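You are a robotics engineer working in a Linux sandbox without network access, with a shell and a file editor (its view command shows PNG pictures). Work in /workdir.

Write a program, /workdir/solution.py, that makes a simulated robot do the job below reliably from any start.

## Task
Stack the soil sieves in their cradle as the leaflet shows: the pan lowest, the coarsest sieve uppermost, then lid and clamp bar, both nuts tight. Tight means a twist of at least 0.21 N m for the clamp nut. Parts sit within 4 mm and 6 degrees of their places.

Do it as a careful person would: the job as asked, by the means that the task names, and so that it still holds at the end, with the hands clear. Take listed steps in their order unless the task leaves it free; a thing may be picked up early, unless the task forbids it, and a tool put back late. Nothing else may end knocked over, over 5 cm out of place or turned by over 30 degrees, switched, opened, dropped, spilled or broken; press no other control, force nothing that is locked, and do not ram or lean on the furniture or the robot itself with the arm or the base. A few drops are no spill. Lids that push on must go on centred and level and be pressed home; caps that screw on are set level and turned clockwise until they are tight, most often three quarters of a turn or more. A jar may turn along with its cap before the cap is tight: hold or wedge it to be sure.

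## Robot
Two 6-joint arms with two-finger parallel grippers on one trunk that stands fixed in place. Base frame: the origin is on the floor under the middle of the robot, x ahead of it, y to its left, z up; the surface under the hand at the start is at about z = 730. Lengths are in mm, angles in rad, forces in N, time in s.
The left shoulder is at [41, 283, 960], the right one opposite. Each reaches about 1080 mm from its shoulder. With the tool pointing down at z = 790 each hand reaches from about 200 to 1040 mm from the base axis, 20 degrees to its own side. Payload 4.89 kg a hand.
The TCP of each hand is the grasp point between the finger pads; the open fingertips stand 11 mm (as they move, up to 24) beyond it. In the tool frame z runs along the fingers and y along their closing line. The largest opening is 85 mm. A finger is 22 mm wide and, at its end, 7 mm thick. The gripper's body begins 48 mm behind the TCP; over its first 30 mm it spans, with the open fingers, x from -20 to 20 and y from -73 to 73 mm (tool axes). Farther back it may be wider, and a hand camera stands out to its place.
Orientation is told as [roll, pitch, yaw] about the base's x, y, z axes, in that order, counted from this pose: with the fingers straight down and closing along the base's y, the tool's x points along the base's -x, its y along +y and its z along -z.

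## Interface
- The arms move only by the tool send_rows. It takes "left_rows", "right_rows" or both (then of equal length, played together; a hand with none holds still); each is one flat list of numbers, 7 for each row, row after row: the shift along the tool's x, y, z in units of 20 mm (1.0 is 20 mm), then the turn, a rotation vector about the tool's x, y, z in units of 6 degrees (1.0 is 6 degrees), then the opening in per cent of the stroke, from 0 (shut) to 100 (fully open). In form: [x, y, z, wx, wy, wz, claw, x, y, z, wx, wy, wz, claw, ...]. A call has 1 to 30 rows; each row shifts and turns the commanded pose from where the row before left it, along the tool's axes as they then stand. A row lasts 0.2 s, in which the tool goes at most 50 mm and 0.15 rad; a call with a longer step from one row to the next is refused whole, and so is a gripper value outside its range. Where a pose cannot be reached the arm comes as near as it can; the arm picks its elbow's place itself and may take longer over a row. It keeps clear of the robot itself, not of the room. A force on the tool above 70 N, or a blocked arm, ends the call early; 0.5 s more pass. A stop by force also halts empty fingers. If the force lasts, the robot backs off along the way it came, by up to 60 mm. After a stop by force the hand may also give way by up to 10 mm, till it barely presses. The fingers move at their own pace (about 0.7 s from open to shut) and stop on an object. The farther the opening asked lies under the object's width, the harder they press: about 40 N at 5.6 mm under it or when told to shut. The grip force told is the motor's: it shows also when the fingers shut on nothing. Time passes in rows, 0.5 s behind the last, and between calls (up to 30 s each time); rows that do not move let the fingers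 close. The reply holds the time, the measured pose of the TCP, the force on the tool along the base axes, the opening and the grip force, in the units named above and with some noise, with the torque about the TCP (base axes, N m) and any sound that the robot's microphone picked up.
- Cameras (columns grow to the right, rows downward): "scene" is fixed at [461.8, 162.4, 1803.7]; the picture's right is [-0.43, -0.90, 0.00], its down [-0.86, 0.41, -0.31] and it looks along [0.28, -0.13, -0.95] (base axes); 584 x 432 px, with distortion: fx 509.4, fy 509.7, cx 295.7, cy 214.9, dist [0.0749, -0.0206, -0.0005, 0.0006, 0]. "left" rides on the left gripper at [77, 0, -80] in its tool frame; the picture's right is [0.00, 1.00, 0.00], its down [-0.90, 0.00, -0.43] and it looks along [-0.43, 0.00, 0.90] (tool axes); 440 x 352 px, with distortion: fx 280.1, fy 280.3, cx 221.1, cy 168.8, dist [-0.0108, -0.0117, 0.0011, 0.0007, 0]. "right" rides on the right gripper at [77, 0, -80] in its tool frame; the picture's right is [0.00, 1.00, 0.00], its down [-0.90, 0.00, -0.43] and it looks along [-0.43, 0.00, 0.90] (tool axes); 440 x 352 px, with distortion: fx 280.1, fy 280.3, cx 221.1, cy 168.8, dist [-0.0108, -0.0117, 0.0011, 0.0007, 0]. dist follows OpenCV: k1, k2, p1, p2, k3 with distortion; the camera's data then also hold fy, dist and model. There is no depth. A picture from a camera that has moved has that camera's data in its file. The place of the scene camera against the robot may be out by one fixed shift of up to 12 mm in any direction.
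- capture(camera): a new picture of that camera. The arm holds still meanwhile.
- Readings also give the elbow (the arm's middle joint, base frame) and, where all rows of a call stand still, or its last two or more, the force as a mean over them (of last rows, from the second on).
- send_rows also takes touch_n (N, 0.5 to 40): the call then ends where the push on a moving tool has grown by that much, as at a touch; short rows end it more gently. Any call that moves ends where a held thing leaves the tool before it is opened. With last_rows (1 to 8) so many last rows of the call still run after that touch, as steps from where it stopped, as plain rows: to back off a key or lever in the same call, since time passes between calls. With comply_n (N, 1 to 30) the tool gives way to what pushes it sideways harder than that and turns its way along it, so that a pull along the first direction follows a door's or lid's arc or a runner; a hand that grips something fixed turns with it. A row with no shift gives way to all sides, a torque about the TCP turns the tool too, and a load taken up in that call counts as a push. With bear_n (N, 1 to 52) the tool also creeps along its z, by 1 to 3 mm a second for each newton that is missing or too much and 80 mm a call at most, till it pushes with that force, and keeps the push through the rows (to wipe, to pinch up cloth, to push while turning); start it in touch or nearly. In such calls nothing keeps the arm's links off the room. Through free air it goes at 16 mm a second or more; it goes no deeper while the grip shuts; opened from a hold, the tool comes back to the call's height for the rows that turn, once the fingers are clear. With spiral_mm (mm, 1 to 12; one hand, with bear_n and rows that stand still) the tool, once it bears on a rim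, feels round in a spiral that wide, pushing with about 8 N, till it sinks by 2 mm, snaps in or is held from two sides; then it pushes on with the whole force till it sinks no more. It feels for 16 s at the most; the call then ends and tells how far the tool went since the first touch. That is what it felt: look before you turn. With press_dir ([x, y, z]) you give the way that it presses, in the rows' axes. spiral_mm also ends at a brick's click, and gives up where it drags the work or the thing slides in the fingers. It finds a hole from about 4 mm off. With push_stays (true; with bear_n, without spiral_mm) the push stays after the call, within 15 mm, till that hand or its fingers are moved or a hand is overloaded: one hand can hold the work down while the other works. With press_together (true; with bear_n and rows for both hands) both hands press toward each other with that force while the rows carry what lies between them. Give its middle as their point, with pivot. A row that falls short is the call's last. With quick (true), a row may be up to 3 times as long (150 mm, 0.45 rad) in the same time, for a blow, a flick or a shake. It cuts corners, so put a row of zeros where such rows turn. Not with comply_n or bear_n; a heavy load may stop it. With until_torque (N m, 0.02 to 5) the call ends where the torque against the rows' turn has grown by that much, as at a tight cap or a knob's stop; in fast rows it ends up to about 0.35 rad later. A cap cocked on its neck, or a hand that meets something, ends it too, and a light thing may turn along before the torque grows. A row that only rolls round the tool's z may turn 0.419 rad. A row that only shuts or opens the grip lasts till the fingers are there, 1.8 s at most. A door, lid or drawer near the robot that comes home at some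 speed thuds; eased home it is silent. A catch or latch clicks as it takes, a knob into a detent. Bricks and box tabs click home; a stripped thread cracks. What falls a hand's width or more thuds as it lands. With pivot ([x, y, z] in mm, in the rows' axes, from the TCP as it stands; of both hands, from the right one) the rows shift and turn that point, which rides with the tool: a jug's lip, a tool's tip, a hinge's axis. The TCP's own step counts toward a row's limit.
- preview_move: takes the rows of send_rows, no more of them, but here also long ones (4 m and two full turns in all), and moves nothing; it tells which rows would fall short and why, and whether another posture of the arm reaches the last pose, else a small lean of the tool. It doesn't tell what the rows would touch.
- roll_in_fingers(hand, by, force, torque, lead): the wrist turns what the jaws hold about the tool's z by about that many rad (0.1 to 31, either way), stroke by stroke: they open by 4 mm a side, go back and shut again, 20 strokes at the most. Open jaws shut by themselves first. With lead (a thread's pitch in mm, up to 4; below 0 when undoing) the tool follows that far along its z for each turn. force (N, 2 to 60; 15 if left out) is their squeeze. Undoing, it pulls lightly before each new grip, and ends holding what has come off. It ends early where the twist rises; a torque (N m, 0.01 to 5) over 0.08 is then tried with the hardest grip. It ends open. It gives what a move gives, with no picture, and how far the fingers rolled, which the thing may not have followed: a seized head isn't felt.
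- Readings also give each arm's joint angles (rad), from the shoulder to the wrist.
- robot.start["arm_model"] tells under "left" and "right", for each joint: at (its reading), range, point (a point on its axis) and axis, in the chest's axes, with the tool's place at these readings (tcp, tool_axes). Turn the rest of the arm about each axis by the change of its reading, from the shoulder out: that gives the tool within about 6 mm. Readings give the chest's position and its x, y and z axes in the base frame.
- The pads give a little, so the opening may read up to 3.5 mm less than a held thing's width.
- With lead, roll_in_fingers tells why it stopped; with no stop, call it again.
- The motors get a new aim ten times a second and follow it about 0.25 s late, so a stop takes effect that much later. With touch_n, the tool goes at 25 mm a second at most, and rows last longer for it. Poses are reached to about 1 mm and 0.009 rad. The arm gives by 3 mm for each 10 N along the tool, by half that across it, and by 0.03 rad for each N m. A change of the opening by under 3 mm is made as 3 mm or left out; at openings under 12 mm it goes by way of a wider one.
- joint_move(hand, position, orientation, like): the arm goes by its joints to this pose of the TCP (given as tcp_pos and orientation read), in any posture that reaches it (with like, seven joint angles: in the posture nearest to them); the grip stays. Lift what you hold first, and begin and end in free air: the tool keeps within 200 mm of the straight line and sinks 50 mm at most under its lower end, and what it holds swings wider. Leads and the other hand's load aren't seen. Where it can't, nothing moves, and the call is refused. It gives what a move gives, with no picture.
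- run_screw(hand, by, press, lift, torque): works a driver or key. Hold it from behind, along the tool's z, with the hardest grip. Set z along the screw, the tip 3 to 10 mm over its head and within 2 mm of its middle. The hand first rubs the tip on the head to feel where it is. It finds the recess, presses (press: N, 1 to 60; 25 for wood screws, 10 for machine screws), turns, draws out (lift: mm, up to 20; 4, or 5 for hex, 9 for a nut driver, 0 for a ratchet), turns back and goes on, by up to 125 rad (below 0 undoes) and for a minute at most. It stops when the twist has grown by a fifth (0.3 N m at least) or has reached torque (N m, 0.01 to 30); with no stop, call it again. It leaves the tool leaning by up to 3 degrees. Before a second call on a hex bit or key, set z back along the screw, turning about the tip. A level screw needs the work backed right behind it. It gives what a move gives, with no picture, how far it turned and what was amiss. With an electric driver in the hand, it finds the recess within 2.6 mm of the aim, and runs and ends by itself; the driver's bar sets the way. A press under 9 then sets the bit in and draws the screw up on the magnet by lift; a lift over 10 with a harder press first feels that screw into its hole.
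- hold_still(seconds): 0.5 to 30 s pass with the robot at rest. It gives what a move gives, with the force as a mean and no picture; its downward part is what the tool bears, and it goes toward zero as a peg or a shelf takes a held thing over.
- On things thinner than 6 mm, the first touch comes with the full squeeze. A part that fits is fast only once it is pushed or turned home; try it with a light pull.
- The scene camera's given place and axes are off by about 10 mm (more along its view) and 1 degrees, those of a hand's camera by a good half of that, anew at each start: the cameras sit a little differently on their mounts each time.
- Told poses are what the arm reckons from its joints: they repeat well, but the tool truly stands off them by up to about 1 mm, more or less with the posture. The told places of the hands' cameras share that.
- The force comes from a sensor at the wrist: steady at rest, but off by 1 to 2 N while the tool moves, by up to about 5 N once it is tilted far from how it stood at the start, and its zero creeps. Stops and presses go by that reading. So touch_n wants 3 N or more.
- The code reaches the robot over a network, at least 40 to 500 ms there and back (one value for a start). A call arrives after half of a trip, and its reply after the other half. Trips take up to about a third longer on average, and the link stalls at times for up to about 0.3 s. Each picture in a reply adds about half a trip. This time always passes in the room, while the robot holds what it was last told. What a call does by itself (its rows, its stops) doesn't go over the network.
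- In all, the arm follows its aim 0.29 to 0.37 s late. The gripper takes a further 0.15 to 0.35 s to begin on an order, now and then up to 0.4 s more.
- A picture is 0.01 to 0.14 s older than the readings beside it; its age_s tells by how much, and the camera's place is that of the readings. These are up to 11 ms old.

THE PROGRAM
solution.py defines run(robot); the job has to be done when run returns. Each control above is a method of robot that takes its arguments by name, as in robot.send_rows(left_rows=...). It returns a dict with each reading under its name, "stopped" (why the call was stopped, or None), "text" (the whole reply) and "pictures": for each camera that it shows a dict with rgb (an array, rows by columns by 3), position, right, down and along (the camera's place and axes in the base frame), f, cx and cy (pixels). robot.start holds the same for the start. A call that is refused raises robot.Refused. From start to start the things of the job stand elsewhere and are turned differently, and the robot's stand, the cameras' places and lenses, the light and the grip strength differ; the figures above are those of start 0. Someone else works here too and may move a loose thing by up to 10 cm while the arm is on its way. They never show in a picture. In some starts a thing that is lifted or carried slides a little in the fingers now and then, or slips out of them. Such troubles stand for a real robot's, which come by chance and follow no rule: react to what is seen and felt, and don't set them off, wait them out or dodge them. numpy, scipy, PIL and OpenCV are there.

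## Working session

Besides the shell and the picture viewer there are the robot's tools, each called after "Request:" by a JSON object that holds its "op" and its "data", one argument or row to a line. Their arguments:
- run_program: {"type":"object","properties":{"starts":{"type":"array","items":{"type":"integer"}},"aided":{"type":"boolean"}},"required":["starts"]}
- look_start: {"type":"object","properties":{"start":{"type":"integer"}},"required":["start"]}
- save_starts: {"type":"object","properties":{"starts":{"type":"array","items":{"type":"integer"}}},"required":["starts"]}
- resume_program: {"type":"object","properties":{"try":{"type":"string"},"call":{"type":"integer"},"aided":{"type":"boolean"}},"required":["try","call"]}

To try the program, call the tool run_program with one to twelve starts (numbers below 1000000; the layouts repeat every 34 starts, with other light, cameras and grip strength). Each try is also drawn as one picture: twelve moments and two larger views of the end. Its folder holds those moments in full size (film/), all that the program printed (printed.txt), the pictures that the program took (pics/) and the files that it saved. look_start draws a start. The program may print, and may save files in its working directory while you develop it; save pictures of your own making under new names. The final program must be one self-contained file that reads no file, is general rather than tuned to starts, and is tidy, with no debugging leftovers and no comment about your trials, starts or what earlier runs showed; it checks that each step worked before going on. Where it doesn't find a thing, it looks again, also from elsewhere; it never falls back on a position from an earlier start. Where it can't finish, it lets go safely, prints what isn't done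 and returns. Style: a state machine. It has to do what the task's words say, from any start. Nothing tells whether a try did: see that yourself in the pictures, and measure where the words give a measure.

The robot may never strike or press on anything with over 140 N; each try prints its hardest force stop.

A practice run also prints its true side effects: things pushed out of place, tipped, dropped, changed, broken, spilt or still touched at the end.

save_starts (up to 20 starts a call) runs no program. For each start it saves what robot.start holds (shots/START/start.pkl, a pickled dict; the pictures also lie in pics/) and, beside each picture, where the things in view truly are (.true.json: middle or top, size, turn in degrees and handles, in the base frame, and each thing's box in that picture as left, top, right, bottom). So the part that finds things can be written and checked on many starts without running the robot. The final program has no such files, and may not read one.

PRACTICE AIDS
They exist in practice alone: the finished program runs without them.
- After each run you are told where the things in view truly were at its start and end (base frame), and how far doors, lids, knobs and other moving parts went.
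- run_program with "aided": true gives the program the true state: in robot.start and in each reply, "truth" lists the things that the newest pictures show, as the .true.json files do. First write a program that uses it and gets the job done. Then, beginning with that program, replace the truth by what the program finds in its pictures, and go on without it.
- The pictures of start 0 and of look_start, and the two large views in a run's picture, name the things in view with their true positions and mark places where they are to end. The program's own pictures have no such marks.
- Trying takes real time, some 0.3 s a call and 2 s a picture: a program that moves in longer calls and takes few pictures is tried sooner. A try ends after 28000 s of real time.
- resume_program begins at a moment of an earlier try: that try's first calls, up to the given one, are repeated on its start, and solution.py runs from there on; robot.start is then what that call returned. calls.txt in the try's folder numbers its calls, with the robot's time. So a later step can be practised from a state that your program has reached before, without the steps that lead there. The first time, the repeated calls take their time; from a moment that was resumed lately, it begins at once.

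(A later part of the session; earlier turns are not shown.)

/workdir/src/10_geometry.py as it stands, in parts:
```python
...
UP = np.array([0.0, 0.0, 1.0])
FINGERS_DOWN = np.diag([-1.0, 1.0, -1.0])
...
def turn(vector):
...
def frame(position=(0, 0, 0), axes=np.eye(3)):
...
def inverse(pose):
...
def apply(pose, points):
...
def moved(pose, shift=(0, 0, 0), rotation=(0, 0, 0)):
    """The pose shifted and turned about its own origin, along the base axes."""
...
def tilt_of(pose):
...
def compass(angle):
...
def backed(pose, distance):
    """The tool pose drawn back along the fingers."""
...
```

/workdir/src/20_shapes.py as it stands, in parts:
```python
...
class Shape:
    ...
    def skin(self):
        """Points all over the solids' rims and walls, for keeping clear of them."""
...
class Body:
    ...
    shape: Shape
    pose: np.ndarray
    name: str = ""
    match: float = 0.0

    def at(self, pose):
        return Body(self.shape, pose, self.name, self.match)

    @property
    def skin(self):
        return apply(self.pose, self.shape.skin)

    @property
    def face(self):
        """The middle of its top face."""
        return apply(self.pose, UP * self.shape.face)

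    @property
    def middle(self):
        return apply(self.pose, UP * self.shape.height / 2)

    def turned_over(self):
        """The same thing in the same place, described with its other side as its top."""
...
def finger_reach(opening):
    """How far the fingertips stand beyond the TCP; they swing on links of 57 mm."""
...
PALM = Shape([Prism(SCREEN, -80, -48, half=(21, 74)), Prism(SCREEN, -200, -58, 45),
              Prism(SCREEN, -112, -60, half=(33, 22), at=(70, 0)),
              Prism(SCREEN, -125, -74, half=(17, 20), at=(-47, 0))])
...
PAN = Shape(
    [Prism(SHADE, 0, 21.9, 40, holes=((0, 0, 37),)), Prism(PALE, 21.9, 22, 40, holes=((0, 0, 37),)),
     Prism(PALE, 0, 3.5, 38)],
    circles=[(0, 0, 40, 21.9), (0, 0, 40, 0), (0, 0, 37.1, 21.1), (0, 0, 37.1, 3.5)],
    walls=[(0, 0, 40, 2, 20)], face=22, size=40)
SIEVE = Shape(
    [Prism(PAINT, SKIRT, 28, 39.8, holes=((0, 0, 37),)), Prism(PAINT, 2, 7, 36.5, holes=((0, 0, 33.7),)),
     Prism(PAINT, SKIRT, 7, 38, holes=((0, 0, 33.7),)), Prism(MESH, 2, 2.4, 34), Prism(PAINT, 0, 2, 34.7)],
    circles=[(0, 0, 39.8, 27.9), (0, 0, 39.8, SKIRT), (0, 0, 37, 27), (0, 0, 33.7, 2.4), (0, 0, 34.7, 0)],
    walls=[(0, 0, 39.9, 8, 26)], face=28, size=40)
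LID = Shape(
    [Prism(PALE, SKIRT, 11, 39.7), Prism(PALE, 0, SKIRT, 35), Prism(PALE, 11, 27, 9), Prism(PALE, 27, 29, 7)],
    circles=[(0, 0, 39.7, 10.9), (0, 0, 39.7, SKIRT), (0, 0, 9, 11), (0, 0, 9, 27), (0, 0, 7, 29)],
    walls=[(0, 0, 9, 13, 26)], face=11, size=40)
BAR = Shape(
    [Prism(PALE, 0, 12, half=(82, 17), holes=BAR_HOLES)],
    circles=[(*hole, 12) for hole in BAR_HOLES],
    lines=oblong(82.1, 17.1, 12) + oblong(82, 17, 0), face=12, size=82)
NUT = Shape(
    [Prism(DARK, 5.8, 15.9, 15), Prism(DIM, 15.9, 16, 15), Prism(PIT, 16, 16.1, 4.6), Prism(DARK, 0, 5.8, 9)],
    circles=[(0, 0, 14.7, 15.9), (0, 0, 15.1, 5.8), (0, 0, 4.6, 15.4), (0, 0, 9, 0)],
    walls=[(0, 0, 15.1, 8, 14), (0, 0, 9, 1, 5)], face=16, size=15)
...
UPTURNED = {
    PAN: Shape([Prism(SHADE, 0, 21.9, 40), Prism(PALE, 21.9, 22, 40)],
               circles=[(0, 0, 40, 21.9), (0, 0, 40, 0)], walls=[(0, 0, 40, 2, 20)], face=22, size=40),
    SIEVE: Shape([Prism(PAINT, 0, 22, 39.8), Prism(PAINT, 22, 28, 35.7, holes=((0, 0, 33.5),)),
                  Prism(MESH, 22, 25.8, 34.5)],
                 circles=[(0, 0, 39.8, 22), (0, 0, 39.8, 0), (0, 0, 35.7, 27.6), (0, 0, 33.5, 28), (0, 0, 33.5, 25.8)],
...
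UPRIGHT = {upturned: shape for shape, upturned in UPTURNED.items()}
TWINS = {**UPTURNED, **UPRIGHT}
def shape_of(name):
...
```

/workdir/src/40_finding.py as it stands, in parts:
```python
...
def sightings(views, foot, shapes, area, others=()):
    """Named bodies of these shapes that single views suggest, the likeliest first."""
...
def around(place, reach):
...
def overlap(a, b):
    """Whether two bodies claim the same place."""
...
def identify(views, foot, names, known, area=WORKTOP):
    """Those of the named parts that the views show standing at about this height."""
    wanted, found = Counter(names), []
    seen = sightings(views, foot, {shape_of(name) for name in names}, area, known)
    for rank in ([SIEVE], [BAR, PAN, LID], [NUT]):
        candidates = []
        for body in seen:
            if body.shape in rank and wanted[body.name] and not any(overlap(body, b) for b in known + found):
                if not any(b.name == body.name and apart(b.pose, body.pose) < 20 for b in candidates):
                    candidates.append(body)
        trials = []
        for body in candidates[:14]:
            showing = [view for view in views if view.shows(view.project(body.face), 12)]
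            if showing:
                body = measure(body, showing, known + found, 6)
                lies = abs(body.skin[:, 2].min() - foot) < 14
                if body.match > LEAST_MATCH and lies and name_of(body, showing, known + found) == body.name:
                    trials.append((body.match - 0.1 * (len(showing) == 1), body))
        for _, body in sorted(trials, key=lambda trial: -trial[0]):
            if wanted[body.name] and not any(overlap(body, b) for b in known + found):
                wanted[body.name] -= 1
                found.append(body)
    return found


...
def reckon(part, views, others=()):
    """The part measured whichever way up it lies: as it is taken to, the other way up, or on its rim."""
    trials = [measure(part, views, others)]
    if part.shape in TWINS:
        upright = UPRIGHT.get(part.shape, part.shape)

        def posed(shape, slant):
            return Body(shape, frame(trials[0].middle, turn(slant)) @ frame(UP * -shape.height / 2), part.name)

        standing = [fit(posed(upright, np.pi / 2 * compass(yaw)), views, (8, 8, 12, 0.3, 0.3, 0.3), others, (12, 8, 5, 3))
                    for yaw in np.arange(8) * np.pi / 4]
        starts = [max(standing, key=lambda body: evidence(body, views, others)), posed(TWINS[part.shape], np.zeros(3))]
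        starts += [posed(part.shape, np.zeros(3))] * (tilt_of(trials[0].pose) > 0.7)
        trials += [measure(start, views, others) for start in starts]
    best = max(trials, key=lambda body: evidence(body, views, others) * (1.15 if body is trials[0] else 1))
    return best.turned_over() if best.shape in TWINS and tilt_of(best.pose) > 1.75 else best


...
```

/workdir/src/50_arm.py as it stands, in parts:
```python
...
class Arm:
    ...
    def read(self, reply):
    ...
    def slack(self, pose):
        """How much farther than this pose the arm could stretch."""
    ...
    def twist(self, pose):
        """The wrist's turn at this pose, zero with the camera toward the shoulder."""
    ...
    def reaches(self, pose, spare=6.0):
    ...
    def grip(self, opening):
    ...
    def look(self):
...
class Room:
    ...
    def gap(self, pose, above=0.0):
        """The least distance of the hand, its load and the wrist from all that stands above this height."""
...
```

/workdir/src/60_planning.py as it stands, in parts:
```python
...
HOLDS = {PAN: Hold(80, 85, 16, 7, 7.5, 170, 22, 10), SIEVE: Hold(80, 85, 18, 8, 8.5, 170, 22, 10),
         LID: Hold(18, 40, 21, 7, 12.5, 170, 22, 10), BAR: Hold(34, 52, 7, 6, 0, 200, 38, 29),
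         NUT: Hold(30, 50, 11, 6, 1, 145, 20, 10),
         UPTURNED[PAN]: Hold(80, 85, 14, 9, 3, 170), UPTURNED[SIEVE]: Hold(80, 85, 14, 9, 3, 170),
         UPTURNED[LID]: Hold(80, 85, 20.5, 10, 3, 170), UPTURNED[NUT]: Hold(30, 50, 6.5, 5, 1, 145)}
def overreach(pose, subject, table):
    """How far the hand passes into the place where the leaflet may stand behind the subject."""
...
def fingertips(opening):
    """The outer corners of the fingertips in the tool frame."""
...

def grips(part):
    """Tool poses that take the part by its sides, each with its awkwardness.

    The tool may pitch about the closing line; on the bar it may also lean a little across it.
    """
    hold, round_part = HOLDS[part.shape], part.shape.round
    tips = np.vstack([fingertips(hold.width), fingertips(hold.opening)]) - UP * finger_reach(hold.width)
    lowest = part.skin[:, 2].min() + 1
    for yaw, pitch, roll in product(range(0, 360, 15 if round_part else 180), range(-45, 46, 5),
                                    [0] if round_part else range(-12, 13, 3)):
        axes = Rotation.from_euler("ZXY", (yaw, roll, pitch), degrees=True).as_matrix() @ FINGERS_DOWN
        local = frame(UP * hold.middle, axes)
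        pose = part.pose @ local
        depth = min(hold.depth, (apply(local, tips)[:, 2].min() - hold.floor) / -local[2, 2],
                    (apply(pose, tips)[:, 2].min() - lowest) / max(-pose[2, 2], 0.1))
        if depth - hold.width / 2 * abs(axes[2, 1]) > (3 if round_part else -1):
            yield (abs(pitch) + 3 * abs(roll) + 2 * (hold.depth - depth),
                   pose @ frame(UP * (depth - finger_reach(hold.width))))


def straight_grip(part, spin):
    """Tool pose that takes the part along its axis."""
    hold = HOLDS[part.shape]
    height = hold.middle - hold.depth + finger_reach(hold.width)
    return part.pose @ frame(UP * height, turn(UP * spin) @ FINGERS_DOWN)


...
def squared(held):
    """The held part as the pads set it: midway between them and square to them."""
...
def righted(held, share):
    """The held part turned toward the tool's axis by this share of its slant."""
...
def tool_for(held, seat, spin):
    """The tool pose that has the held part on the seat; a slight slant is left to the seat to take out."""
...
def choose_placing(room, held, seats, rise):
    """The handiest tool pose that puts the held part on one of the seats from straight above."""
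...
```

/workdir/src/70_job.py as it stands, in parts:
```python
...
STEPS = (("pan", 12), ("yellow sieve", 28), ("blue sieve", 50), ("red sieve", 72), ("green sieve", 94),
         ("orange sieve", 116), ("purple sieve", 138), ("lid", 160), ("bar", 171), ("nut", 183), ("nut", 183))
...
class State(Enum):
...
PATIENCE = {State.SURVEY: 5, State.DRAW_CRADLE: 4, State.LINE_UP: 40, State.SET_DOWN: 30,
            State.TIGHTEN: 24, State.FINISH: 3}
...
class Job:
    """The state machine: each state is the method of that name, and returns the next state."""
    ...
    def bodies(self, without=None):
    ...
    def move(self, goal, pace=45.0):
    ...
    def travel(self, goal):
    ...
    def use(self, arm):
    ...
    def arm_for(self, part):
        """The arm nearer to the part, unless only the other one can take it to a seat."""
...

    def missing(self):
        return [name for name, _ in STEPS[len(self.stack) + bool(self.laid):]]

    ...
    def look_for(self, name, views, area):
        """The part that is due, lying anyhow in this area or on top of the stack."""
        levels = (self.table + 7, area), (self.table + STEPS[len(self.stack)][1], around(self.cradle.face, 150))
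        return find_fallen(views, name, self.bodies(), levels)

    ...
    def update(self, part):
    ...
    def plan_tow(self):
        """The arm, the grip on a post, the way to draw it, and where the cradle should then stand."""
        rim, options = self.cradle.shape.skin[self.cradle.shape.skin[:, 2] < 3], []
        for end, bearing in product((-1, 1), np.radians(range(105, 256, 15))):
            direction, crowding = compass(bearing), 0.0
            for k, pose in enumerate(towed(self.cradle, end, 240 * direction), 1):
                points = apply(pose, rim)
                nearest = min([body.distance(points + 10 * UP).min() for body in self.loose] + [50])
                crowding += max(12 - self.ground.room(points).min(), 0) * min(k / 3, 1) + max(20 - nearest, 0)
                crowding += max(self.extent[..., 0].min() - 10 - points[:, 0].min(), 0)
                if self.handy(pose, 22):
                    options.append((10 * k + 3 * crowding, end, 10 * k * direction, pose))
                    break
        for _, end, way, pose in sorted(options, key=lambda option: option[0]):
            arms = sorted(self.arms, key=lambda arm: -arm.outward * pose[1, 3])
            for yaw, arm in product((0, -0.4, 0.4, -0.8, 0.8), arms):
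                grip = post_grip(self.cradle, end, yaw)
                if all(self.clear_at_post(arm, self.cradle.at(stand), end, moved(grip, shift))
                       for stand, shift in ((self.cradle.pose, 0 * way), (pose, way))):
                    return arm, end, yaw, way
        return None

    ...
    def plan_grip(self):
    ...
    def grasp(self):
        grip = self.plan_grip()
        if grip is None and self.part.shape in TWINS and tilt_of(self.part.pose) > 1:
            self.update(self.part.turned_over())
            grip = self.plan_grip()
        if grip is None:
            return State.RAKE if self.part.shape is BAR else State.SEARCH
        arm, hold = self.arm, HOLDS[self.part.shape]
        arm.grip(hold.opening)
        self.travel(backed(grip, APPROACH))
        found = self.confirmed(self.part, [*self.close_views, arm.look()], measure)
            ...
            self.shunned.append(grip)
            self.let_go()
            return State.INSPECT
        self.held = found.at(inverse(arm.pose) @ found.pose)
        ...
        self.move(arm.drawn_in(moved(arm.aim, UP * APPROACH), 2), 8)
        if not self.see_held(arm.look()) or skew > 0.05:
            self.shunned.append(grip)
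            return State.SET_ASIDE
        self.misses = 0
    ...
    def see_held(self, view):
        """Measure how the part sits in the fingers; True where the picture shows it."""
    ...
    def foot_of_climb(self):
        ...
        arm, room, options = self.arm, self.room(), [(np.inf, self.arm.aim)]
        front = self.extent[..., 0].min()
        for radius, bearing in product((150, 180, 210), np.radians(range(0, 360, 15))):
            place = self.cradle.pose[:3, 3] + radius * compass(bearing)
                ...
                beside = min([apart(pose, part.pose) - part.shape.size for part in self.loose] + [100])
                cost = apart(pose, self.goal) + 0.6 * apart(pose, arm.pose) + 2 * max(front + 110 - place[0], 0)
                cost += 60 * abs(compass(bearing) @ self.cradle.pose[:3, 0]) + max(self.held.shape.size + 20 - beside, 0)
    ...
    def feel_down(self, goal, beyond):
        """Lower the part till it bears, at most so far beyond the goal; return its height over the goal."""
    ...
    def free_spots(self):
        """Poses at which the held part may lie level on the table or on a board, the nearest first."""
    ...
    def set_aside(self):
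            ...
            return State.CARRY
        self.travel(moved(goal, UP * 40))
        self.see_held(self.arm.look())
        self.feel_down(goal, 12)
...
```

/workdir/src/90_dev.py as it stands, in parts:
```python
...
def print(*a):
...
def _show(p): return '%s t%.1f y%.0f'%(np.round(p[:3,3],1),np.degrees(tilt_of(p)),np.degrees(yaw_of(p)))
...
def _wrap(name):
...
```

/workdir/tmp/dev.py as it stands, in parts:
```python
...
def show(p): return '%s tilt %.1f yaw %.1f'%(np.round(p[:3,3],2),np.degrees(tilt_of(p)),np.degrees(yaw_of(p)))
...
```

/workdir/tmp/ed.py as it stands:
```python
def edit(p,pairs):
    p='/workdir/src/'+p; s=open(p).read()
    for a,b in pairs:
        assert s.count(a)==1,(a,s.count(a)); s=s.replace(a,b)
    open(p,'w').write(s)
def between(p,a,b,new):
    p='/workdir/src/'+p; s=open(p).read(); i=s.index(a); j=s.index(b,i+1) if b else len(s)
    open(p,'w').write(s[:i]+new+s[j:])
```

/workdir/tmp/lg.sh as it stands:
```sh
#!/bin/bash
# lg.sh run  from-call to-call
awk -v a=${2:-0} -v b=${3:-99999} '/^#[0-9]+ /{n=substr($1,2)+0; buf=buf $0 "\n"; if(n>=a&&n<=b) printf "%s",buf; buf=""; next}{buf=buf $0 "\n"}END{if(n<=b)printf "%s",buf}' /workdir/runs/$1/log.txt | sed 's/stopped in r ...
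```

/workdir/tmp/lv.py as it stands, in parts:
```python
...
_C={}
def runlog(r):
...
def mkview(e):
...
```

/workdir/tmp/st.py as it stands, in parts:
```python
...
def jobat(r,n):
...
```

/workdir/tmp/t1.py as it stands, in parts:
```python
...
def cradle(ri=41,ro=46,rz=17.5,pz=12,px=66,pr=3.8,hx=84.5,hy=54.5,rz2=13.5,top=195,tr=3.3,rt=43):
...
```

```bash
cd /workdir; python3 - <<'E'
exec(open('/workdir/tmp/ed.py').read())
between('60_planning.py','def grips(part):','def straight_grip','''def on_rim(part):
    return part.shape.round and tilt_of(part.pose) > 1


def grips(part):
    """Tool poses that take the part by its sides, each with its awkwardness.

    The tool may pitch about the closing line, as far as a right angle where the part stands on its rim;
    on the bar it may also lean a little across that line.
    """
    hold, round_part = HOLDS[part.shape], part.shape.round
    tips = np.vstack([fingertips(hold.width), fingertips(hold.opening)]) - UP * finger_reach(hold.width)
    lowest = part.skin[:, 2].min() + 1
    most, floor = (90, -np.inf) if on_rim(part) and part.shape is not LID else (45, hold.floor)
    for yaw, pitch, roll in product(range(0, 360, 15 if round_part else 180), range(-most, most + 1, 5),
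                                    [0] if round_part else range(-12, 13, 3)):
        axes = Rotation.from_euler("ZXY", (yaw, roll, pitch), degrees=True).as_matrix() @ FINGERS_DOWN
        local = frame(UP * hold.middle, axes)
        pose = part.pose @ local
        depth = min(hold.depth, (apply(local, tips)[:, 2].min() - floor) / max(-local[2, 2], 0.1),
                    (apply(pose, tips)[:, 2].min() - lowest) / max(-pose[2, 2], 0.1))
        if depth - hold.width / 2 * abs(axes[2, 1]) > (3 if round_part else -1):
            yield (abs(pitch) + 3 * abs(roll) + 2 * (hold.depth - depth),
                   pose @ frame(UP * (depth - finger_reach(hold.width))))


''')
edit('70_job.py',[("if grip is None and self.part.shape in TWINS and tilt_of(self.part.pose) > 1:","if grip is None and on_rim(self.part):"),
("""        if not self.see_held(arm.look()) or skew > 0.05:
""","""        if not self.see_held(arm.look()) or skew > 0.05 or -self.held.pose[2, 2] < np.cos(0.85):
"""),
("""        levels = (self.table + 7, area), (self.table + STEPS[len(self.stack)][1], around(self.cradle.face, 150))
""","""        area = (max(area[0][0], self.front - 75), area[0][1]), area[1]
        levels = (self.table + 7, area), (self.table + STEPS[len(self.stack)][1], around(self.cradle.face, 150))
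"""),
("""    def missing(self):
""","""    @property
    def front(self):
        \"\"\"How near to the robot things stood at the start; the table's edge is not much nearer.\"\"\"
        return self.extent[..., 0].min()

    def missing(self):
"""),
("crowding += max(self.extent[..., 0].min() - 10","crowding += max(self.front - 10"),
("""        front = self.extent[..., 0].min()
""",""),("2 * max(front + 110","2 * max(self.front + 110")])
edit('40_finding.py',[("""    return best.turned_over() if best.shape in TWINS and tilt_of(best.pose) > 1.75 else best
""","""    headlong = tilt_of(best.pose) > (np.pi - 1.9 if best.shape in UPRIGHT else 1.9)
    return best.turned_over() if headlong and best.shape in TWINS else best
"""),
("""    seen = sightings(views, foot, {shape_of(name) for name in names}, area, known)
    for rank in ([SIEVE], [BAR, PAN, LID], [NUT]):
        candidates = []
        for body in seen:
            if body.shape in rank and wanted[body.name] and not any(overlap(body, b) for b in known + found):
""","""    for rank in ([SIEVE], [UPTURNED[SIEVE]], [BAR, PAN, LID], [NUT]):
        shapes = [shape for shape in rank if UPRIGHT.get(shape, shape) in map(shape_of, +wanted)]
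        candidates = []
        for body in sightings(views, foot, shapes, area, known) if shapes else ():
            if wanted[body.name] and not any(overlap(body, b) for b in known + found):
""")])
E
tmp/mk.sh; cat > tmp/c21.py <<'E'
exec(open('/workdir/tmp/st.py').read())
def views_in(r,a,b): return [mkview(e) for e in runlog(r) if a<e['n']<=b]
r='023_start3'; j,nm=jobat(r,993); print(nm,show(j.part.pose))
j.part=[p for p in j.loose if p.name=='nut'][0]
for k in range(2):
    g=j.plan_grip(); print(j.part.shape in UPRIGHT, g is not None and (show(g@frame(axes=FINGERS_DOWN)),g[:3,2],j.arm.slack(g)))
    if g is not None:
        j.held=squared(j.part.at(inverse(g)@j.part.pose)); j.arm.pose=j.arm.aim=g; print(show(j.held.pose)); keep=j.loose; j.loose=[]
        room, spots = j.room(HOLDS[j.held.shape].opening), j.free_spots()[:40]
        for share in (0,.2,.4,.55,.7,1):
            p=next((p for p in (choose_placing(room, righted(j.held, share), [s], 60) for s in spots) if p is not None),None)
            print(share,p is not None and (show(p@frame(axes=FINGERS_DOWN)),show(p@j.held.pose)))
        j.loose=keep; j.held=None
    j.update(j.part.turned_over())
r='023_start5'; j,nm=jobat(r,642); V=views_in(r,615,642); j.loose=[]
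print(nm,[(b.name,b.shape in UPRIGHT,b.face.round(),round(b.match,2)) for b in identify(V,737,j.missing(),j.bodies())])
E
time python3 tmp/c21.py
```

```text
search [ 908.95 -228.9   745.76] tilt 89.7 yaw -179.7
True ('[ 892.99 -229.    762.41] tilt 29.7 yaw 0.3', array([ 0.495,  0.003, -0.869]), 177.03222408220006)
[-5.63  0.   22.37] tilt 120.0 yaw -180.0
0 False
0.2 False
0.4 ('[ 902.94 -283.08  751.41] tilt 36.0 yaw -70.0', '[ 900. -275.  730.] tilt 24.0 yaw 110.0')
0.55 ('[ 902.17 -279.66  752.49] tilt 27.0 yaw -65.0', '[ 900. -275.  730.] tilt 33.0 yaw 115.0')
0.7 ('[ 901.   -276.19  753.01] tilt 18.0 yaw -50.0', '[ 900. -275.  730.] tilt 42.0 yaw 130.0')
1 ('[ 894.37 -275.    752.37] tilt 0.0 yaw -0.0', '[ 900. -275.  730.] tilt 60.0 yaw 180.0')
False ('[ 907.13 -233.53  763.  ] tilt 18.2 yaw 1.6', array([-0.181,  0.254, -0.95 ]), 23.953956338708053)
[10.83  0.   20.03] tilt 100.0 yaw -15.0
0 False
0.2 False
0.4 False
0.55 False
0.7 ('[ 856.74 -214.85  752.7 ] tilt 24.0 yaw 5.0', '[ 855. -215.  730.] tilt 56.0 yaw -10.0')
1 ('[ 865.79 -214.06  750.03] tilt 0.0 yaw 5.0', '[ 855. -215.  730.] tilt 80.0 yaw -10.0')
check [('purple sieve', True, array([799., 141., 757.]), 0.74), ('bar', False, array([952., 412., 750.]), 0.91), ('lid', False, array([ 690., -396.,  748.]), 0.71), ('nut', False, array([ 861., -280.,  754.]), 0.88), ('nut', False, array([ 811., -353.,  754.]), 0.88)]
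real	0m36.866s
user	0m36.202s
sys	0m0.402s
```

```bash
cd /workdir; python3 - <<'E'
exec(open('/workdir/tmp/ed.py').read())
edit('70_job.py',[("""        self.travel(moved(goal, UP * 40))
""","""        goal = moved(goal, UP * (self.table - apply(goal, self.held.skin)[:, 2].min()))
        self.travel(moved(goal, UP * 40))
""")])
E
cat > src/95_exp.py <<'E'

_todo=[('nut',0.3),('yellow sieve',1.5),('nut',3.3),('pan',-0.6),('nut',-1.5),('blue sieve',3.0)]; _S=dict(stood=False,n=0); _grips=grips
def grips(part):
    for c,p in _grips(part):
        yield (c if _S['stood'] else 200-3*np.degrees(tilt_of(inverse(part.pose)@p@_F))),p
def _choose(j):
    _S['n']+=1
    while _todo and (_S['n']>6 or not [p for p in j.loose if p.name==_todo[0][0]]): print('GAVE UP',_todo.pop(0)); _S.update(stood=False,n=0)
    if not _todo: return State.FINISH
    j.part=[p for p in j.loose if p.name==_todo[0][0]][-1]
    j.use(j.arm_for(j.part)); return State.INSPECT
def _carry(j):
    if _S['stood']:
        print('UPRIGHT AGAIN',_todo.pop(0),_S['n']); _S.update(stood=False,n=0); return State.SET_ASIDE
    room=j.room(HOLDS[j.held.shape].opening); _S['stood']=True
    for d in (0,.4,-.4,.8,-.8,1.2,-1.2):
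      for s in j.free_spots()[:15]:
        seat=frame(s[:3,3]+UP*j.held.shape.size,turn(np.pi/2*compass(np.array(_todo[0][1]+d+np.pi/2))))@frame(UP*-j.held.shape.height/2)
        ps=[tool_for(j.held,seat,sp) for sp in np.radians(range(0,360,5))]
        ps=[p for p in ps if abs(p[2,1])<0.06 and p[2,2]<-0.3 and j.arm.reaches(p) and apply(p,PALM.skin)[:,2].min()>745 and room.gap(p)>5 and not overreach(p,j.held.at(seat),730)]
        if ps:
            g=ps[0]; j.travel(moved(g,UP*40)); j.feel_down(g,12); j.part=j.held.at(j.arm.pose@j.held.pose); j.loose.append(j.part)
            j.held=None; j.arm.grip(HOLDS[j.part.shape].opening); j.move(backed(j.arm.aim,50),10)
            print('STOOD',_todo[0],_show(j.part.pose)); j.part.pose=frame((*j.part.middle[:2],730)); return State.SEARCH
    print('CANNOT STAND'); return State.SET_ASIDE
Job.choose=_choose; _wrap('choose'); Job.carry=_carry
Job.check=lambda j:State.CHOOSE
for _s in (State.CHOOSE,State.INSPECT,State.GRASP,State.CHECK,State.SET_ASIDE,State.CARRY,State.SEARCH): PATIENCE[_s]=40
PATIENCE[State.RECOVER]=4
E
cp src/95_exp.py tmp/95_exp_rim.py; tmp/mk.sh
```

```text
(no output)
```

Request:
{"op": "run_program", "data": {
  "starts": [3,10]
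}}

```text
start 3: the program ran to its end; ended at 636 s after 365 calls; force stops 0; side effects: none; picture: runs/024_start3/film.png
truly, at the start (base frame, mm): sieve cradle middle [763.0, -48.0, 827.0], turned 139.0 degrees; sieve pan middle [820.0, 274.0, 749.0], turned -94.0 degrees; yellow soil sieve middle [723.0, -240.0, 751.0], turned 147.0 degrees; blue soil sieve middle [811.0, 159.0, 752.0], turned -108.0 degrees; red soil sieve middle [908.0, -477.0, 752.0], turned 92.0 degrees; green soil sieve middle [675.0, 331.0, 752.0], turned -125.0 degrees; orange soil sieve middle [929.0, -232.0, 750.0], turned 95.0 degrees; purple soil sieve middle [683.0, 155.0, 752.0], turned -75.0 degrees; sieve lid middle [688.0, -429.0, 752.0], turned 94.0 degrees; clamp bar middle [913.0, 302.0, 747.0], turned -86.0 degrees; clamp nut middle [911.0, -360.0, 746.0], turned -75.0 degrees; clamp nut middle [830.0, -322.0, 746.0], turned -93.0 degrees; sieve board middle [795.0, 218.0, 737.0], turned -94.0 degrees
truly, at the end (base frame, mm): sieve cradle middle [763.0, -48.0, 827.0], turned 139.0 degrees; sieve pan middle [795.0, 279.0, 749.0], turned -103.0 degrees; yellow soil sieve middle [720.0, -200.0, 744.0], turned 165.0 degrees; blue soil sieve middle [868.0, 159.0, 756.0], turned -98.0 degrees; red soil sieve middle [908.0, -477.0, 752.0], turned 92.0 degrees; green soil sieve middle [675.0, 331.0, 752.0], turned -125.0 degrees; orange soil sieve middle [929.0, -232.0, 750.0], turned 95.0 degrees; purple soil sieve middle [683.0, 155.0, 752.0], turned -75.0 degrees; sieve lid middle [688.0, -429.0, 752.0], turned 94.0 degrees; clamp bar middle [913.0, 302.0, 747.0], turned -86.0 degrees; clamp nut middle [911.0, -360.0, 746.0], turned -75.0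 degrees; clamp nut middle [825.0, -320.0, 746.0], turned -156.0 degrees; clamp board middle [814.0, -364.0, 734.0], turned -89.0 degrees
#84 CANNOT STAND
#109 UPRIGHT AGAIN ('nut', 0.3) 2
#133 CANNOT STAND
#157 UPRIGHT AGAIN ('yellow sieve', 1.5) 2
#180 CANNOT STAND
#205 UPRIGHT AGAIN ('nut', 3.3) 2
#232 CANNOT STAND
#255 UPRIGHT AGAIN ('pan', -0.6) 2
#281 CANNOT STAND
#305 UPRIGHT AGAIN ('nut', -1.5) 2
#331 CANNOT STAND
#355 UPRIGHT AGAIN ('blue sieve', 3.0) 2
#365 not done: pan, yellow sieve, blue sieve, red sieve, green sieve, orange sieve, purple sieve, lid, bar, nu

start 10: the program ran to its end; ended at 768 s after 410 calls; force stops 0; side effects: none; picture: runs/024_start10/film.png
truly, at the start (base frame, mm): sieve cradle middle [742.0, -82.0, 827.0], turned -142.0 degrees; sieve pan middle [844.0, 306.0, 749.0], turned 158.0 degrees; yellow soil sieve middle [953.0, -407.0, 752.0], turned 122.0 degrees; blue soil sieve middle [837.0, 122.0, 752.0], turned 83.0 degrees; red soil sieve middle [824.0, -435.0, 752.0], turned -90.0 degrees; green soil sieve middle [733.0, 302.0, 752.0], turned 176.0 degrees; orange soil sieve middle [798.0, -302.0, 752.0], turned 167.0 degrees; purple soil sieve middle [690.0, 144.0, 752.0], turned 91.0 degrees; sieve lid middle [668.0, -364.0, 752.0], turned -79.0 degrees; clamp bar middle [923.0, 229.0, 751.0], turned -96.0 degrees; clamp nut middle [952.0, -295.0, 746.0], turned 123.0 degrees; clamp nut middle [907.0, -522.0, 738.0], turned 8.0 degrees; sieve board middle [804.0, 241.0, 737.0], turned -96.0 degrees; clamp board middle [809.0, -375.0, 734.0], turned -95.0 degrees
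truly, at the end (base frame, mm): sieve cradle middle [742.0, -82.0, 827.0], turned -142.0 degrees; yellow soil sieve middle [901.0, -201.0, 744.0], turned 137.0 degrees; blue soil sieve middle [870.0, 40.0, 744.0], turned 129.0 degrees; red soil sieve middle [824.0, -435.0, 752.0], turned -90.0 degrees; orange soil sieve middle [798.0, -302.0, 752.0], turned 167.0 degrees; sieve lid middle [668.0, -364.0, 752.0], turned -79.0 degrees; clamp bar middle [923.0, 229.0, 751.0], turned -96.0 degrees; clamp nut middle [952.0, -295.0, 746.0], turned 123.0 degrees; clamp nut middle [900.0, -351.0, 746.0], turned 74.0 degrees; clamp board middle [809.0, -375.0, 734.0], turned -95.0 degrees
#108 CANNOT STAND
#132 UPRIGHT AGAIN ('nut', 0.3) 3
#156 CANNOT STAND
#179 UPRIGHT AGAIN ('yellow sieve', 1.5) 2
#202 CANNOT STAND
#227 UPRIGHT AGAIN ('nut', 3.3) 2
#252 CANNOT STAND
#275 UPRIGHT AGAIN ('pan', -0.6) 2
#324 CANNOT STAND
#350 UPRIGHT AGAIN ('nut', -1.5) 3
#376 CANNOT STAND
#400 UPRIGHT AGAIN ('blue sieve', 3.0) 2
#410 not done: pan, yellow sieve, blue sieve, red sieve, green sieve, orange sieve, purple sieve, lid, bar, nu
```

```bash
cd /workdir; W=150 tmp/lg.sh 024_start3 66 135; cat > tmp/c22.py <<'E'
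exec(open('/workdir/tmp/st.py').read())
r='024_start3'; runlog(r)
for n,(nm,_) in _C[r]['states'].items():
    if nm!='set_aside' or n>140: continue
    j,_=jobat(r,n); room=j.room(HOLDS[j.held.shape].opening); s=j.free_spots()[0]
    seat=frame(s[:3,3]+UP*j.held.shape.size,turn(np.pi/2*compass(np.array(.3+np.pi/2))))@frame(UP*-j.held.shape.height/2)
    print(n,j.held.name,show(j.held.pose))
    for sp in np.radians(range(0,360,5)):
        p=tool_for(j.held,seat,sp)
        if abs(p[2,1])<.1: print('  ',p[2,1].round(2),p[2,2].round(2),j.arm.reaches(p),apply(p,PALM.skin)[:,2].min(),room.gap(p))
E
python3 tmp/c22.py
```

```text
#69 t86 c26 r take_stock -> CHOOSE yel(723,-236)0.92 red(907,-476)0.86 ora(930,-228)0.86 gre(676,332)0.84 blu(811,159)0.81 pur(683,156)0.85 bar(914,30
#69 t86 c0 r choose -> INSPECT ======== nut
 seen nut: [ 829.7 -322.1 738.7] t1.2 y-0 m0.86 (2 views)
#69 t122 c2 r inspect -> GRASP 
 grip [ 826.3 -336.2 764.8] t44.2 y-105 rel tilt 45 twist -88 slack 200 gap 19
 seen nut: [ 829.8 -322. 738.7] t1.2 y0 m0.85 (3 views)
 feel_in True off [-0.6 -0.1 0.4] w29.2 F[-0.7 0.6 -2. ]
#75 t139 c1 r grasp -> CARRY held [ 6. 0.1 -25.5] t46.3 y105 m0.78 w29.2
CANNOT STAND
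 ! #89 [ 818.9 -332.2 764.8] F[-1.6 1.1 -1.8] w29.2: : touch
 ! #90 [ 818.9 -332.2 764.8] F[-1.5 0.8 -1.6] w29.2: : touch
 height 12.8 off [-0. 0.7] F[-1.5 0.8 -1.6]
#84 t158 c2 r set_aside -> CHECK 
#92 t158 c0 r choose -> INSPECT ======== nut
 seen nut: [ 824.9 -318.7 738.5] t1.1 y-10 m0.86 (2 views)
#92 t170 c2 r inspect -> GRASP 
 grip [ 825.2 -318.2 767.6] t1.1 y5 rel tilt 0 twist 7 slack 152 gap 41
 seen nut: [ 824.8 -318.5 738.5] t1.0 y-10 m0.86 (3 views)
 feel_in True off [ 0.1 0.3 -0. ] w29.2 F[0.1 0. 0.4]
#100 t184 c1 r grasp -> CARRY held [ -0.1 0.3 -29.3] t0.1 y-15 m0.89 w29.2
UPRIGHT AGAIN ('nut', 0.3) 2
 ! #113 [ 825.8 -320.4 767.9] F[0.1 0. 0.5] w29.2: : touch
 ! #114 [ 825.8 -320.4 767.9] F[-0.4 -0.3 0.2] w29.2: : touch
 height 8.6 off [ 0.7 -0.1] F[-0.4 -0.3 0.2]
#109 t197 c2 r set_aside -> CHECK 
#116 t197 c0 r choose -> INSPECT ======== yellow sieve
 seen yellow sieve: [ 723.5 -242.8 737.4] t12.2 y1 m0.95 (2 views)
#116 t207 c2 r inspect -> GRASP 
 grip [ 729.7 -237.3 762.4] t41.4 y-4 rel tilt 40 twist -10 slack 47 gap 31
 seen yellow sieve: [ 723.4 -242.6 737.3] t12.1 y1 m0.94 (3 views)
 feel_in True off [ 0.6 -0. 0.4] w78.5 F[0.1 0.8 4.5]
#123 t224 c2 r grasp -> CARRY held [ 11.1 0.5 -24.3] t40.2 y1 m0.93 w78.5
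CANNOT STAND
 ! #138 [ 727.2 -198.3 755.9] F[ 0.3 -0.1 2.1] w78.5: : touch
 ! #139 [ 727.3 -198.3 755.9] F[ 0.5 -0.3 1. ] w78.5: : touch
 height 2.1 off [ 0.4 -0.2] F[ 0.5 -0.3 1. ]
#133 t245 c2 r set_aside -> CHECK 
84 nut [-6.03  0.06 25.53] tilt 133.7 yaw 104.9
   -0.04 0.72 False 555.2264964296879 -5.675380242386268
   0.05 0.72 False 555.341541425076 -5.94675709174669
   0.04 -0.72 False 730.6369696109701 -8.873062942344404
   -0.05 -0.72 False 730.330438886776 -8.477243070877023
109 nut [ 0.13  0.3  29.26] tilt 179.9 yaw -43.9
   -0.04 0.0 False 680.2037649861612 -30.51837844584349
   0.05 0.0 False 679.9226619367796 -30.520202592113424
   0.04 -0.0 False 641.3849126445697 -31.173574915419664
   -0.05 -0.0 False 641.152090688085 -31.171664580149745
133 yellow sieve [-11.14   0.51  24.33] tilt 139.8 yaw 0.7
   -0.05 0.64 False 599.7192331671057 -7.961066455601326
   0.04 0.64 False 599.5725199909652 -10.70674844788823
   0.05 -0.64 False 736.0318472602942 22.527295221136228
   -0.04 -0.64 False 736.3627275678817 23.853999812151187
```

```bash
cd /workdir; python3 - <<'E'
exec(open('/workdir/tmp/ed.py').read())
edit('95_exp.py',[("200-3*np.degrees(tilt_of(inverse(part.pose)@p@_F))","300+300*(inverse(p)@part.pose)[0,2]"),("for d in (0,.4,-.4,.8,-.8,1.2,-1.2):","for d in (0,.4,-.4,.8,-.8,1.2,-1.2,1.6,-1.6):")])
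E
cp src/95_exp.py tmp/95_exp_rim.py; tmp/mk.sh; cat > tmp/c22.py <<'E'
exec(open('/workdir/tmp/st.py').read())
r='024_start3'; runlog(r); _grips=grips
def grips(part):
    for c,p in _grips(part): yield 300+300*(inverse(p)@part.pose)[0,2],p
for n in (75,123):
    j,nm=jobat(r,n); g=j.plan_grip(); j.held=j.part.at(inverse(g)@j.part.pose); j.loose.remove(j.part); j.arm.pose=g
    room=j.room(HOLDS[j.held.shape].opening); s=j.free_spots()[0]
    print(n,j.held.name,show(j.held.pose))
    for d in (0,1.5,3,-1.5):
      seat=frame(s[:3,3]+UP*j.held.shape.size,turn(np.pi/2*compass(np.array(d+np.pi/2))))@frame(UP*-j.held.shape.height/2)
      for sp in np.radians(range(0,360,5)):
        p=tool_for(j.held,seat,sp)
        if abs(p[2,1])<.06 and p[2,2]<0: print('  ',d,p[2,1].round(2),p[2,2].round(2),j.arm.reaches(p),j.arm.slack(p),j.arm.twist(p),apply(p,PALM.skin)[:,2].min(),room.gap(p))
E
python3 tmp/c22.py
```

```text
75 nut [ 6.31  0.   28.62] tilt 145.0 yaw 0.0
   0 0.0 -0.57 False -103.95110442355201 0.03471275025509302 746.2689157639775 -0.71930511379297
   1.5 -0.02 -0.57 True 80.04495737146397 1.2648066605178023 745.9393558479463 -30.655663268128237
   3 -0.03 -0.57 False 305.82344295191865 2.9979191875005293 745.6095411434388 0.8423980636725972
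   3 0.05 -0.57 False 301.5166126428725 3.0197643305306716 745.1810543887071 -2.623465862348205
   -1.5 0.02 -0.57 True 130.02501042327162 -1.1710250767502153 745.9393558479463 8.004197376239063
123 yellow sieve [11.57 -0.   23.66] tilt 140.0 yaw -45.0
   0 0.0 -0.64 False 5.502360452813946 -0.09923638285295588 774.884305269996 31.634451671798967
   1.5 -0.02 -0.64 True 127.25237640253613 1.107247908174183 774.5542550000575 -38.82927076863125
   3 -0.03 -0.64 True 365.228532440512 2.761974703671532 774.2229693668409 53.66690937597876
   3 0.05 -0.64 True 358.44469204953793 2.7769552588903066 773.7911100938952 52.231060911616765
   -1.5 0.02 -0.64 True 255.53205000062826 -1.3261830221899902 774.5542550000574 62.68606741710386
```

Request:
{"op": "run_program", "data": {
  "starts": [3,10]
}}

```text
start 3: the program ran to its end; ended at 706 s after 388 calls; force stops 0; side effects: none; picture: runs/025_start3/film.png
truly, at the start (base frame, mm): sieve cradle middle [763.0, -48.0, 827.0], turned 139.0 degrees; sieve pan middle [820.0, 274.0, 749.0], turned -94.0 degrees; yellow soil sieve middle [723.0, -240.0, 751.0], turned 147.0 degrees; blue soil sieve middle [811.0, 159.0, 752.0], turned -108.0 degrees; red soil sieve middle [908.0, -477.0, 752.0], turned 92.0 degrees; green soil sieve middle [675.0, 331.0, 752.0], turned -125.0 degrees; orange soil sieve middle [929.0, -232.0, 750.0], turned 95.0 degrees; purple soil sieve middle [683.0, 155.0, 752.0], turned -75.0 degrees; sieve lid middle [688.0, -429.0, 752.0], turned 94.0 degrees; clamp bar middle [913.0, 302.0, 747.0], turned -86.0 degrees; clamp nut middle [911.0, -360.0, 746.0], turned -75.0 degrees; clamp nut middle [830.0, -322.0, 746.0], turned -93.0 degrees; sieve board middle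 [795.0, 218.0, 737.0], turned -94.0 degrees
truly, at the end (base frame, mm): sieve cradle middle [763.0, -48.0, 827.0], turned 139.0 degrees; sieve pan middle [789.0, 313.0, 749.0], turned -117.0 degrees; yellow soil sieve middle [738.0, -334.0, 752.0], turned 125.0 degrees; blue soil sieve middle [795.0, 279.0, 774.0], turned 135.0 degrees; red soil sieve middle [908.0, -477.0, 752.0], turned 92.0 degrees; green soil sieve middle [675.0, 331.0, 752.0], turned -125.0 degrees; orange soil sieve middle [930.0, -232.0, 750.0], turned 95.0 degrees; purple soil sieve middle [683.0, 155.0, 752.0], turned -75.0 degrees; sieve lid middle [688.0, -429.0, 752.0], turned 94.0 degrees; clamp bar middle [913.0, 302.0, 747.0], turned -86.0 degrees; clamp nut middle [911.0, -360.0, 746.0], turned -75.0 degrees; clamp nut middle [840.0, -305.0, 746.0], turned 73.0 degrees; clamp board middle [814.0, -364.0, 734.0], turned -89.0 degrees
#83 CANNOT STAND
#107 UPRIGHT AGAIN ('nut', 0.3) 2
#137 STOOD ('yellow sieve', 1.5) [ 734.3 -349.4  777.2] t89.9 y40
#160 UPRIGHT AGAIN ('yellow sieve', 1.5) 2
#190 STOOD ('nut', 3.3) [ 829.8 -389.   753.5] t89.9 y-35
#215 UPRIGHT AGAIN ('nut', 3.3) 2
#251 STOOD ('pan', -0.6) [793.4 276.3 777.4] t89.9 y-20
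#260 GAVE UP ('pan', -0.6)
#297 CANNOT STAND
#321 UPRIGHT AGAIN ('nut', -1.5) 2
#354 STOOD ('blue sieve', 3.0) [807.7 283.2 800.5] t89.8 y-120
#378 UPRIGHT AGAIN ('blue sieve', 3.0) 2
#388 not done: pan, yellow sieve, blue sieve, red sieve, green sieve, orange sieve, purple sieve, lid, bar, nu

start 10: the program ran to its end; ended at 807 s after 414 calls; force stops 0; side effects: none; picture: runs/025_start10/film.png
truly, at the start (base frame, mm): sieve cradle middle [742.0, -82.0, 827.0], turned -142.0 degrees; sieve pan middle [844.0, 306.0, 749.0], turned 158.0 degrees; yellow soil sieve middle [953.0, -407.0, 752.0], turned 122.0 degrees; blue soil sieve middle [837.0, 122.0, 752.0], turned 83.0 degrees; red soil sieve middle [824.0, -435.0, 752.0], turned -90.0 degrees; green soil sieve middle [733.0, 302.0, 752.0], turned 176.0 degrees; orange soil sieve middle [798.0, -302.0, 752.0], turned 167.0 degrees; purple soil sieve middle [690.0, 144.0, 752.0], turned 91.0 degrees; sieve lid middle [668.0, -364.0, 752.0], turned -79.0 degrees; clamp bar middle [923.0, 229.0, 751.0], turned -96.0 degrees; clamp nut middle [952.0, -295.0, 746.0], turned 123.0 degrees; clamp nut middle [907.0, -522.0, 738.0], turned 8.0 degrees; sieve board middle [804.0, 241.0, 737.0], turned -96.0 degrees; clamp board middle [809.0, -375.0, 734.0], turned -95.0 degrees
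truly, at the end (base frame, mm): sieve cradle middle [742.0, -82.0, 827.0], turned -142.0 degrees; sieve pan middle [758.0, 284.0, 777.0], turned 145.0 degrees; yellow soil sieve middle [900.0, -201.0, 744.0], turned 153.0 degrees; blue soil sieve middle [810.0, 190.0, 752.0], turned -68.0 degrees; red soil sieve middle [824.0, -435.0, 752.0], turned -90.0 degrees; green soil sieve middle [696.0, 331.0, 752.0], turned 179.0 degrees; orange soil sieve middle [798.0, -302.0, 752.0], turned 167.0 degrees; purple soil sieve middle [690.0, 144.0, 752.0], turned 91.0 degrees; sieve lid middle [668.0, -364.0, 752.0], turned -79.0 degrees; clamp bar middle [923.0, 229.0, 751.0], turned -95.0 degrees; clamp nut middle [952.0, -295.0, 746.0], turned 123.0 degrees; clamp nut middle [900.0, -366.0, 746.0], turned -160.0 degrees; clamp board middle [809.0, -375.0, 734.0], turned -95.0 degrees
#104 CANNOT STAND
#127 UPRIGHT AGAIN ('nut', 0.3) 3
#152 CANNOT STAND
#178 UPRIGHT AGAIN ('yellow sieve', 1.5) 2
#200 CANNOT STAND
#225 UPRIGHT AGAIN ('nut', 3.3) 2
#259 CARRY: a pose was not reached
#310 GAVE UP ('pan', -0.6)
#325 CANNOT STAND
#348 UPRIGHT AGAIN ('nut', -1.5) 1
#380 STOOD ('blue sieve', 3.0) [837.5 166.5 807.7] t89.8 y-166
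#404 UPRIGHT AGAIN ('blue sieve', 3.0) 2
#414 not done: pan, yellow sieve, blue sieve, red sieve, green sieve, orange sieve, purple sieve, lid, bar, nu
```

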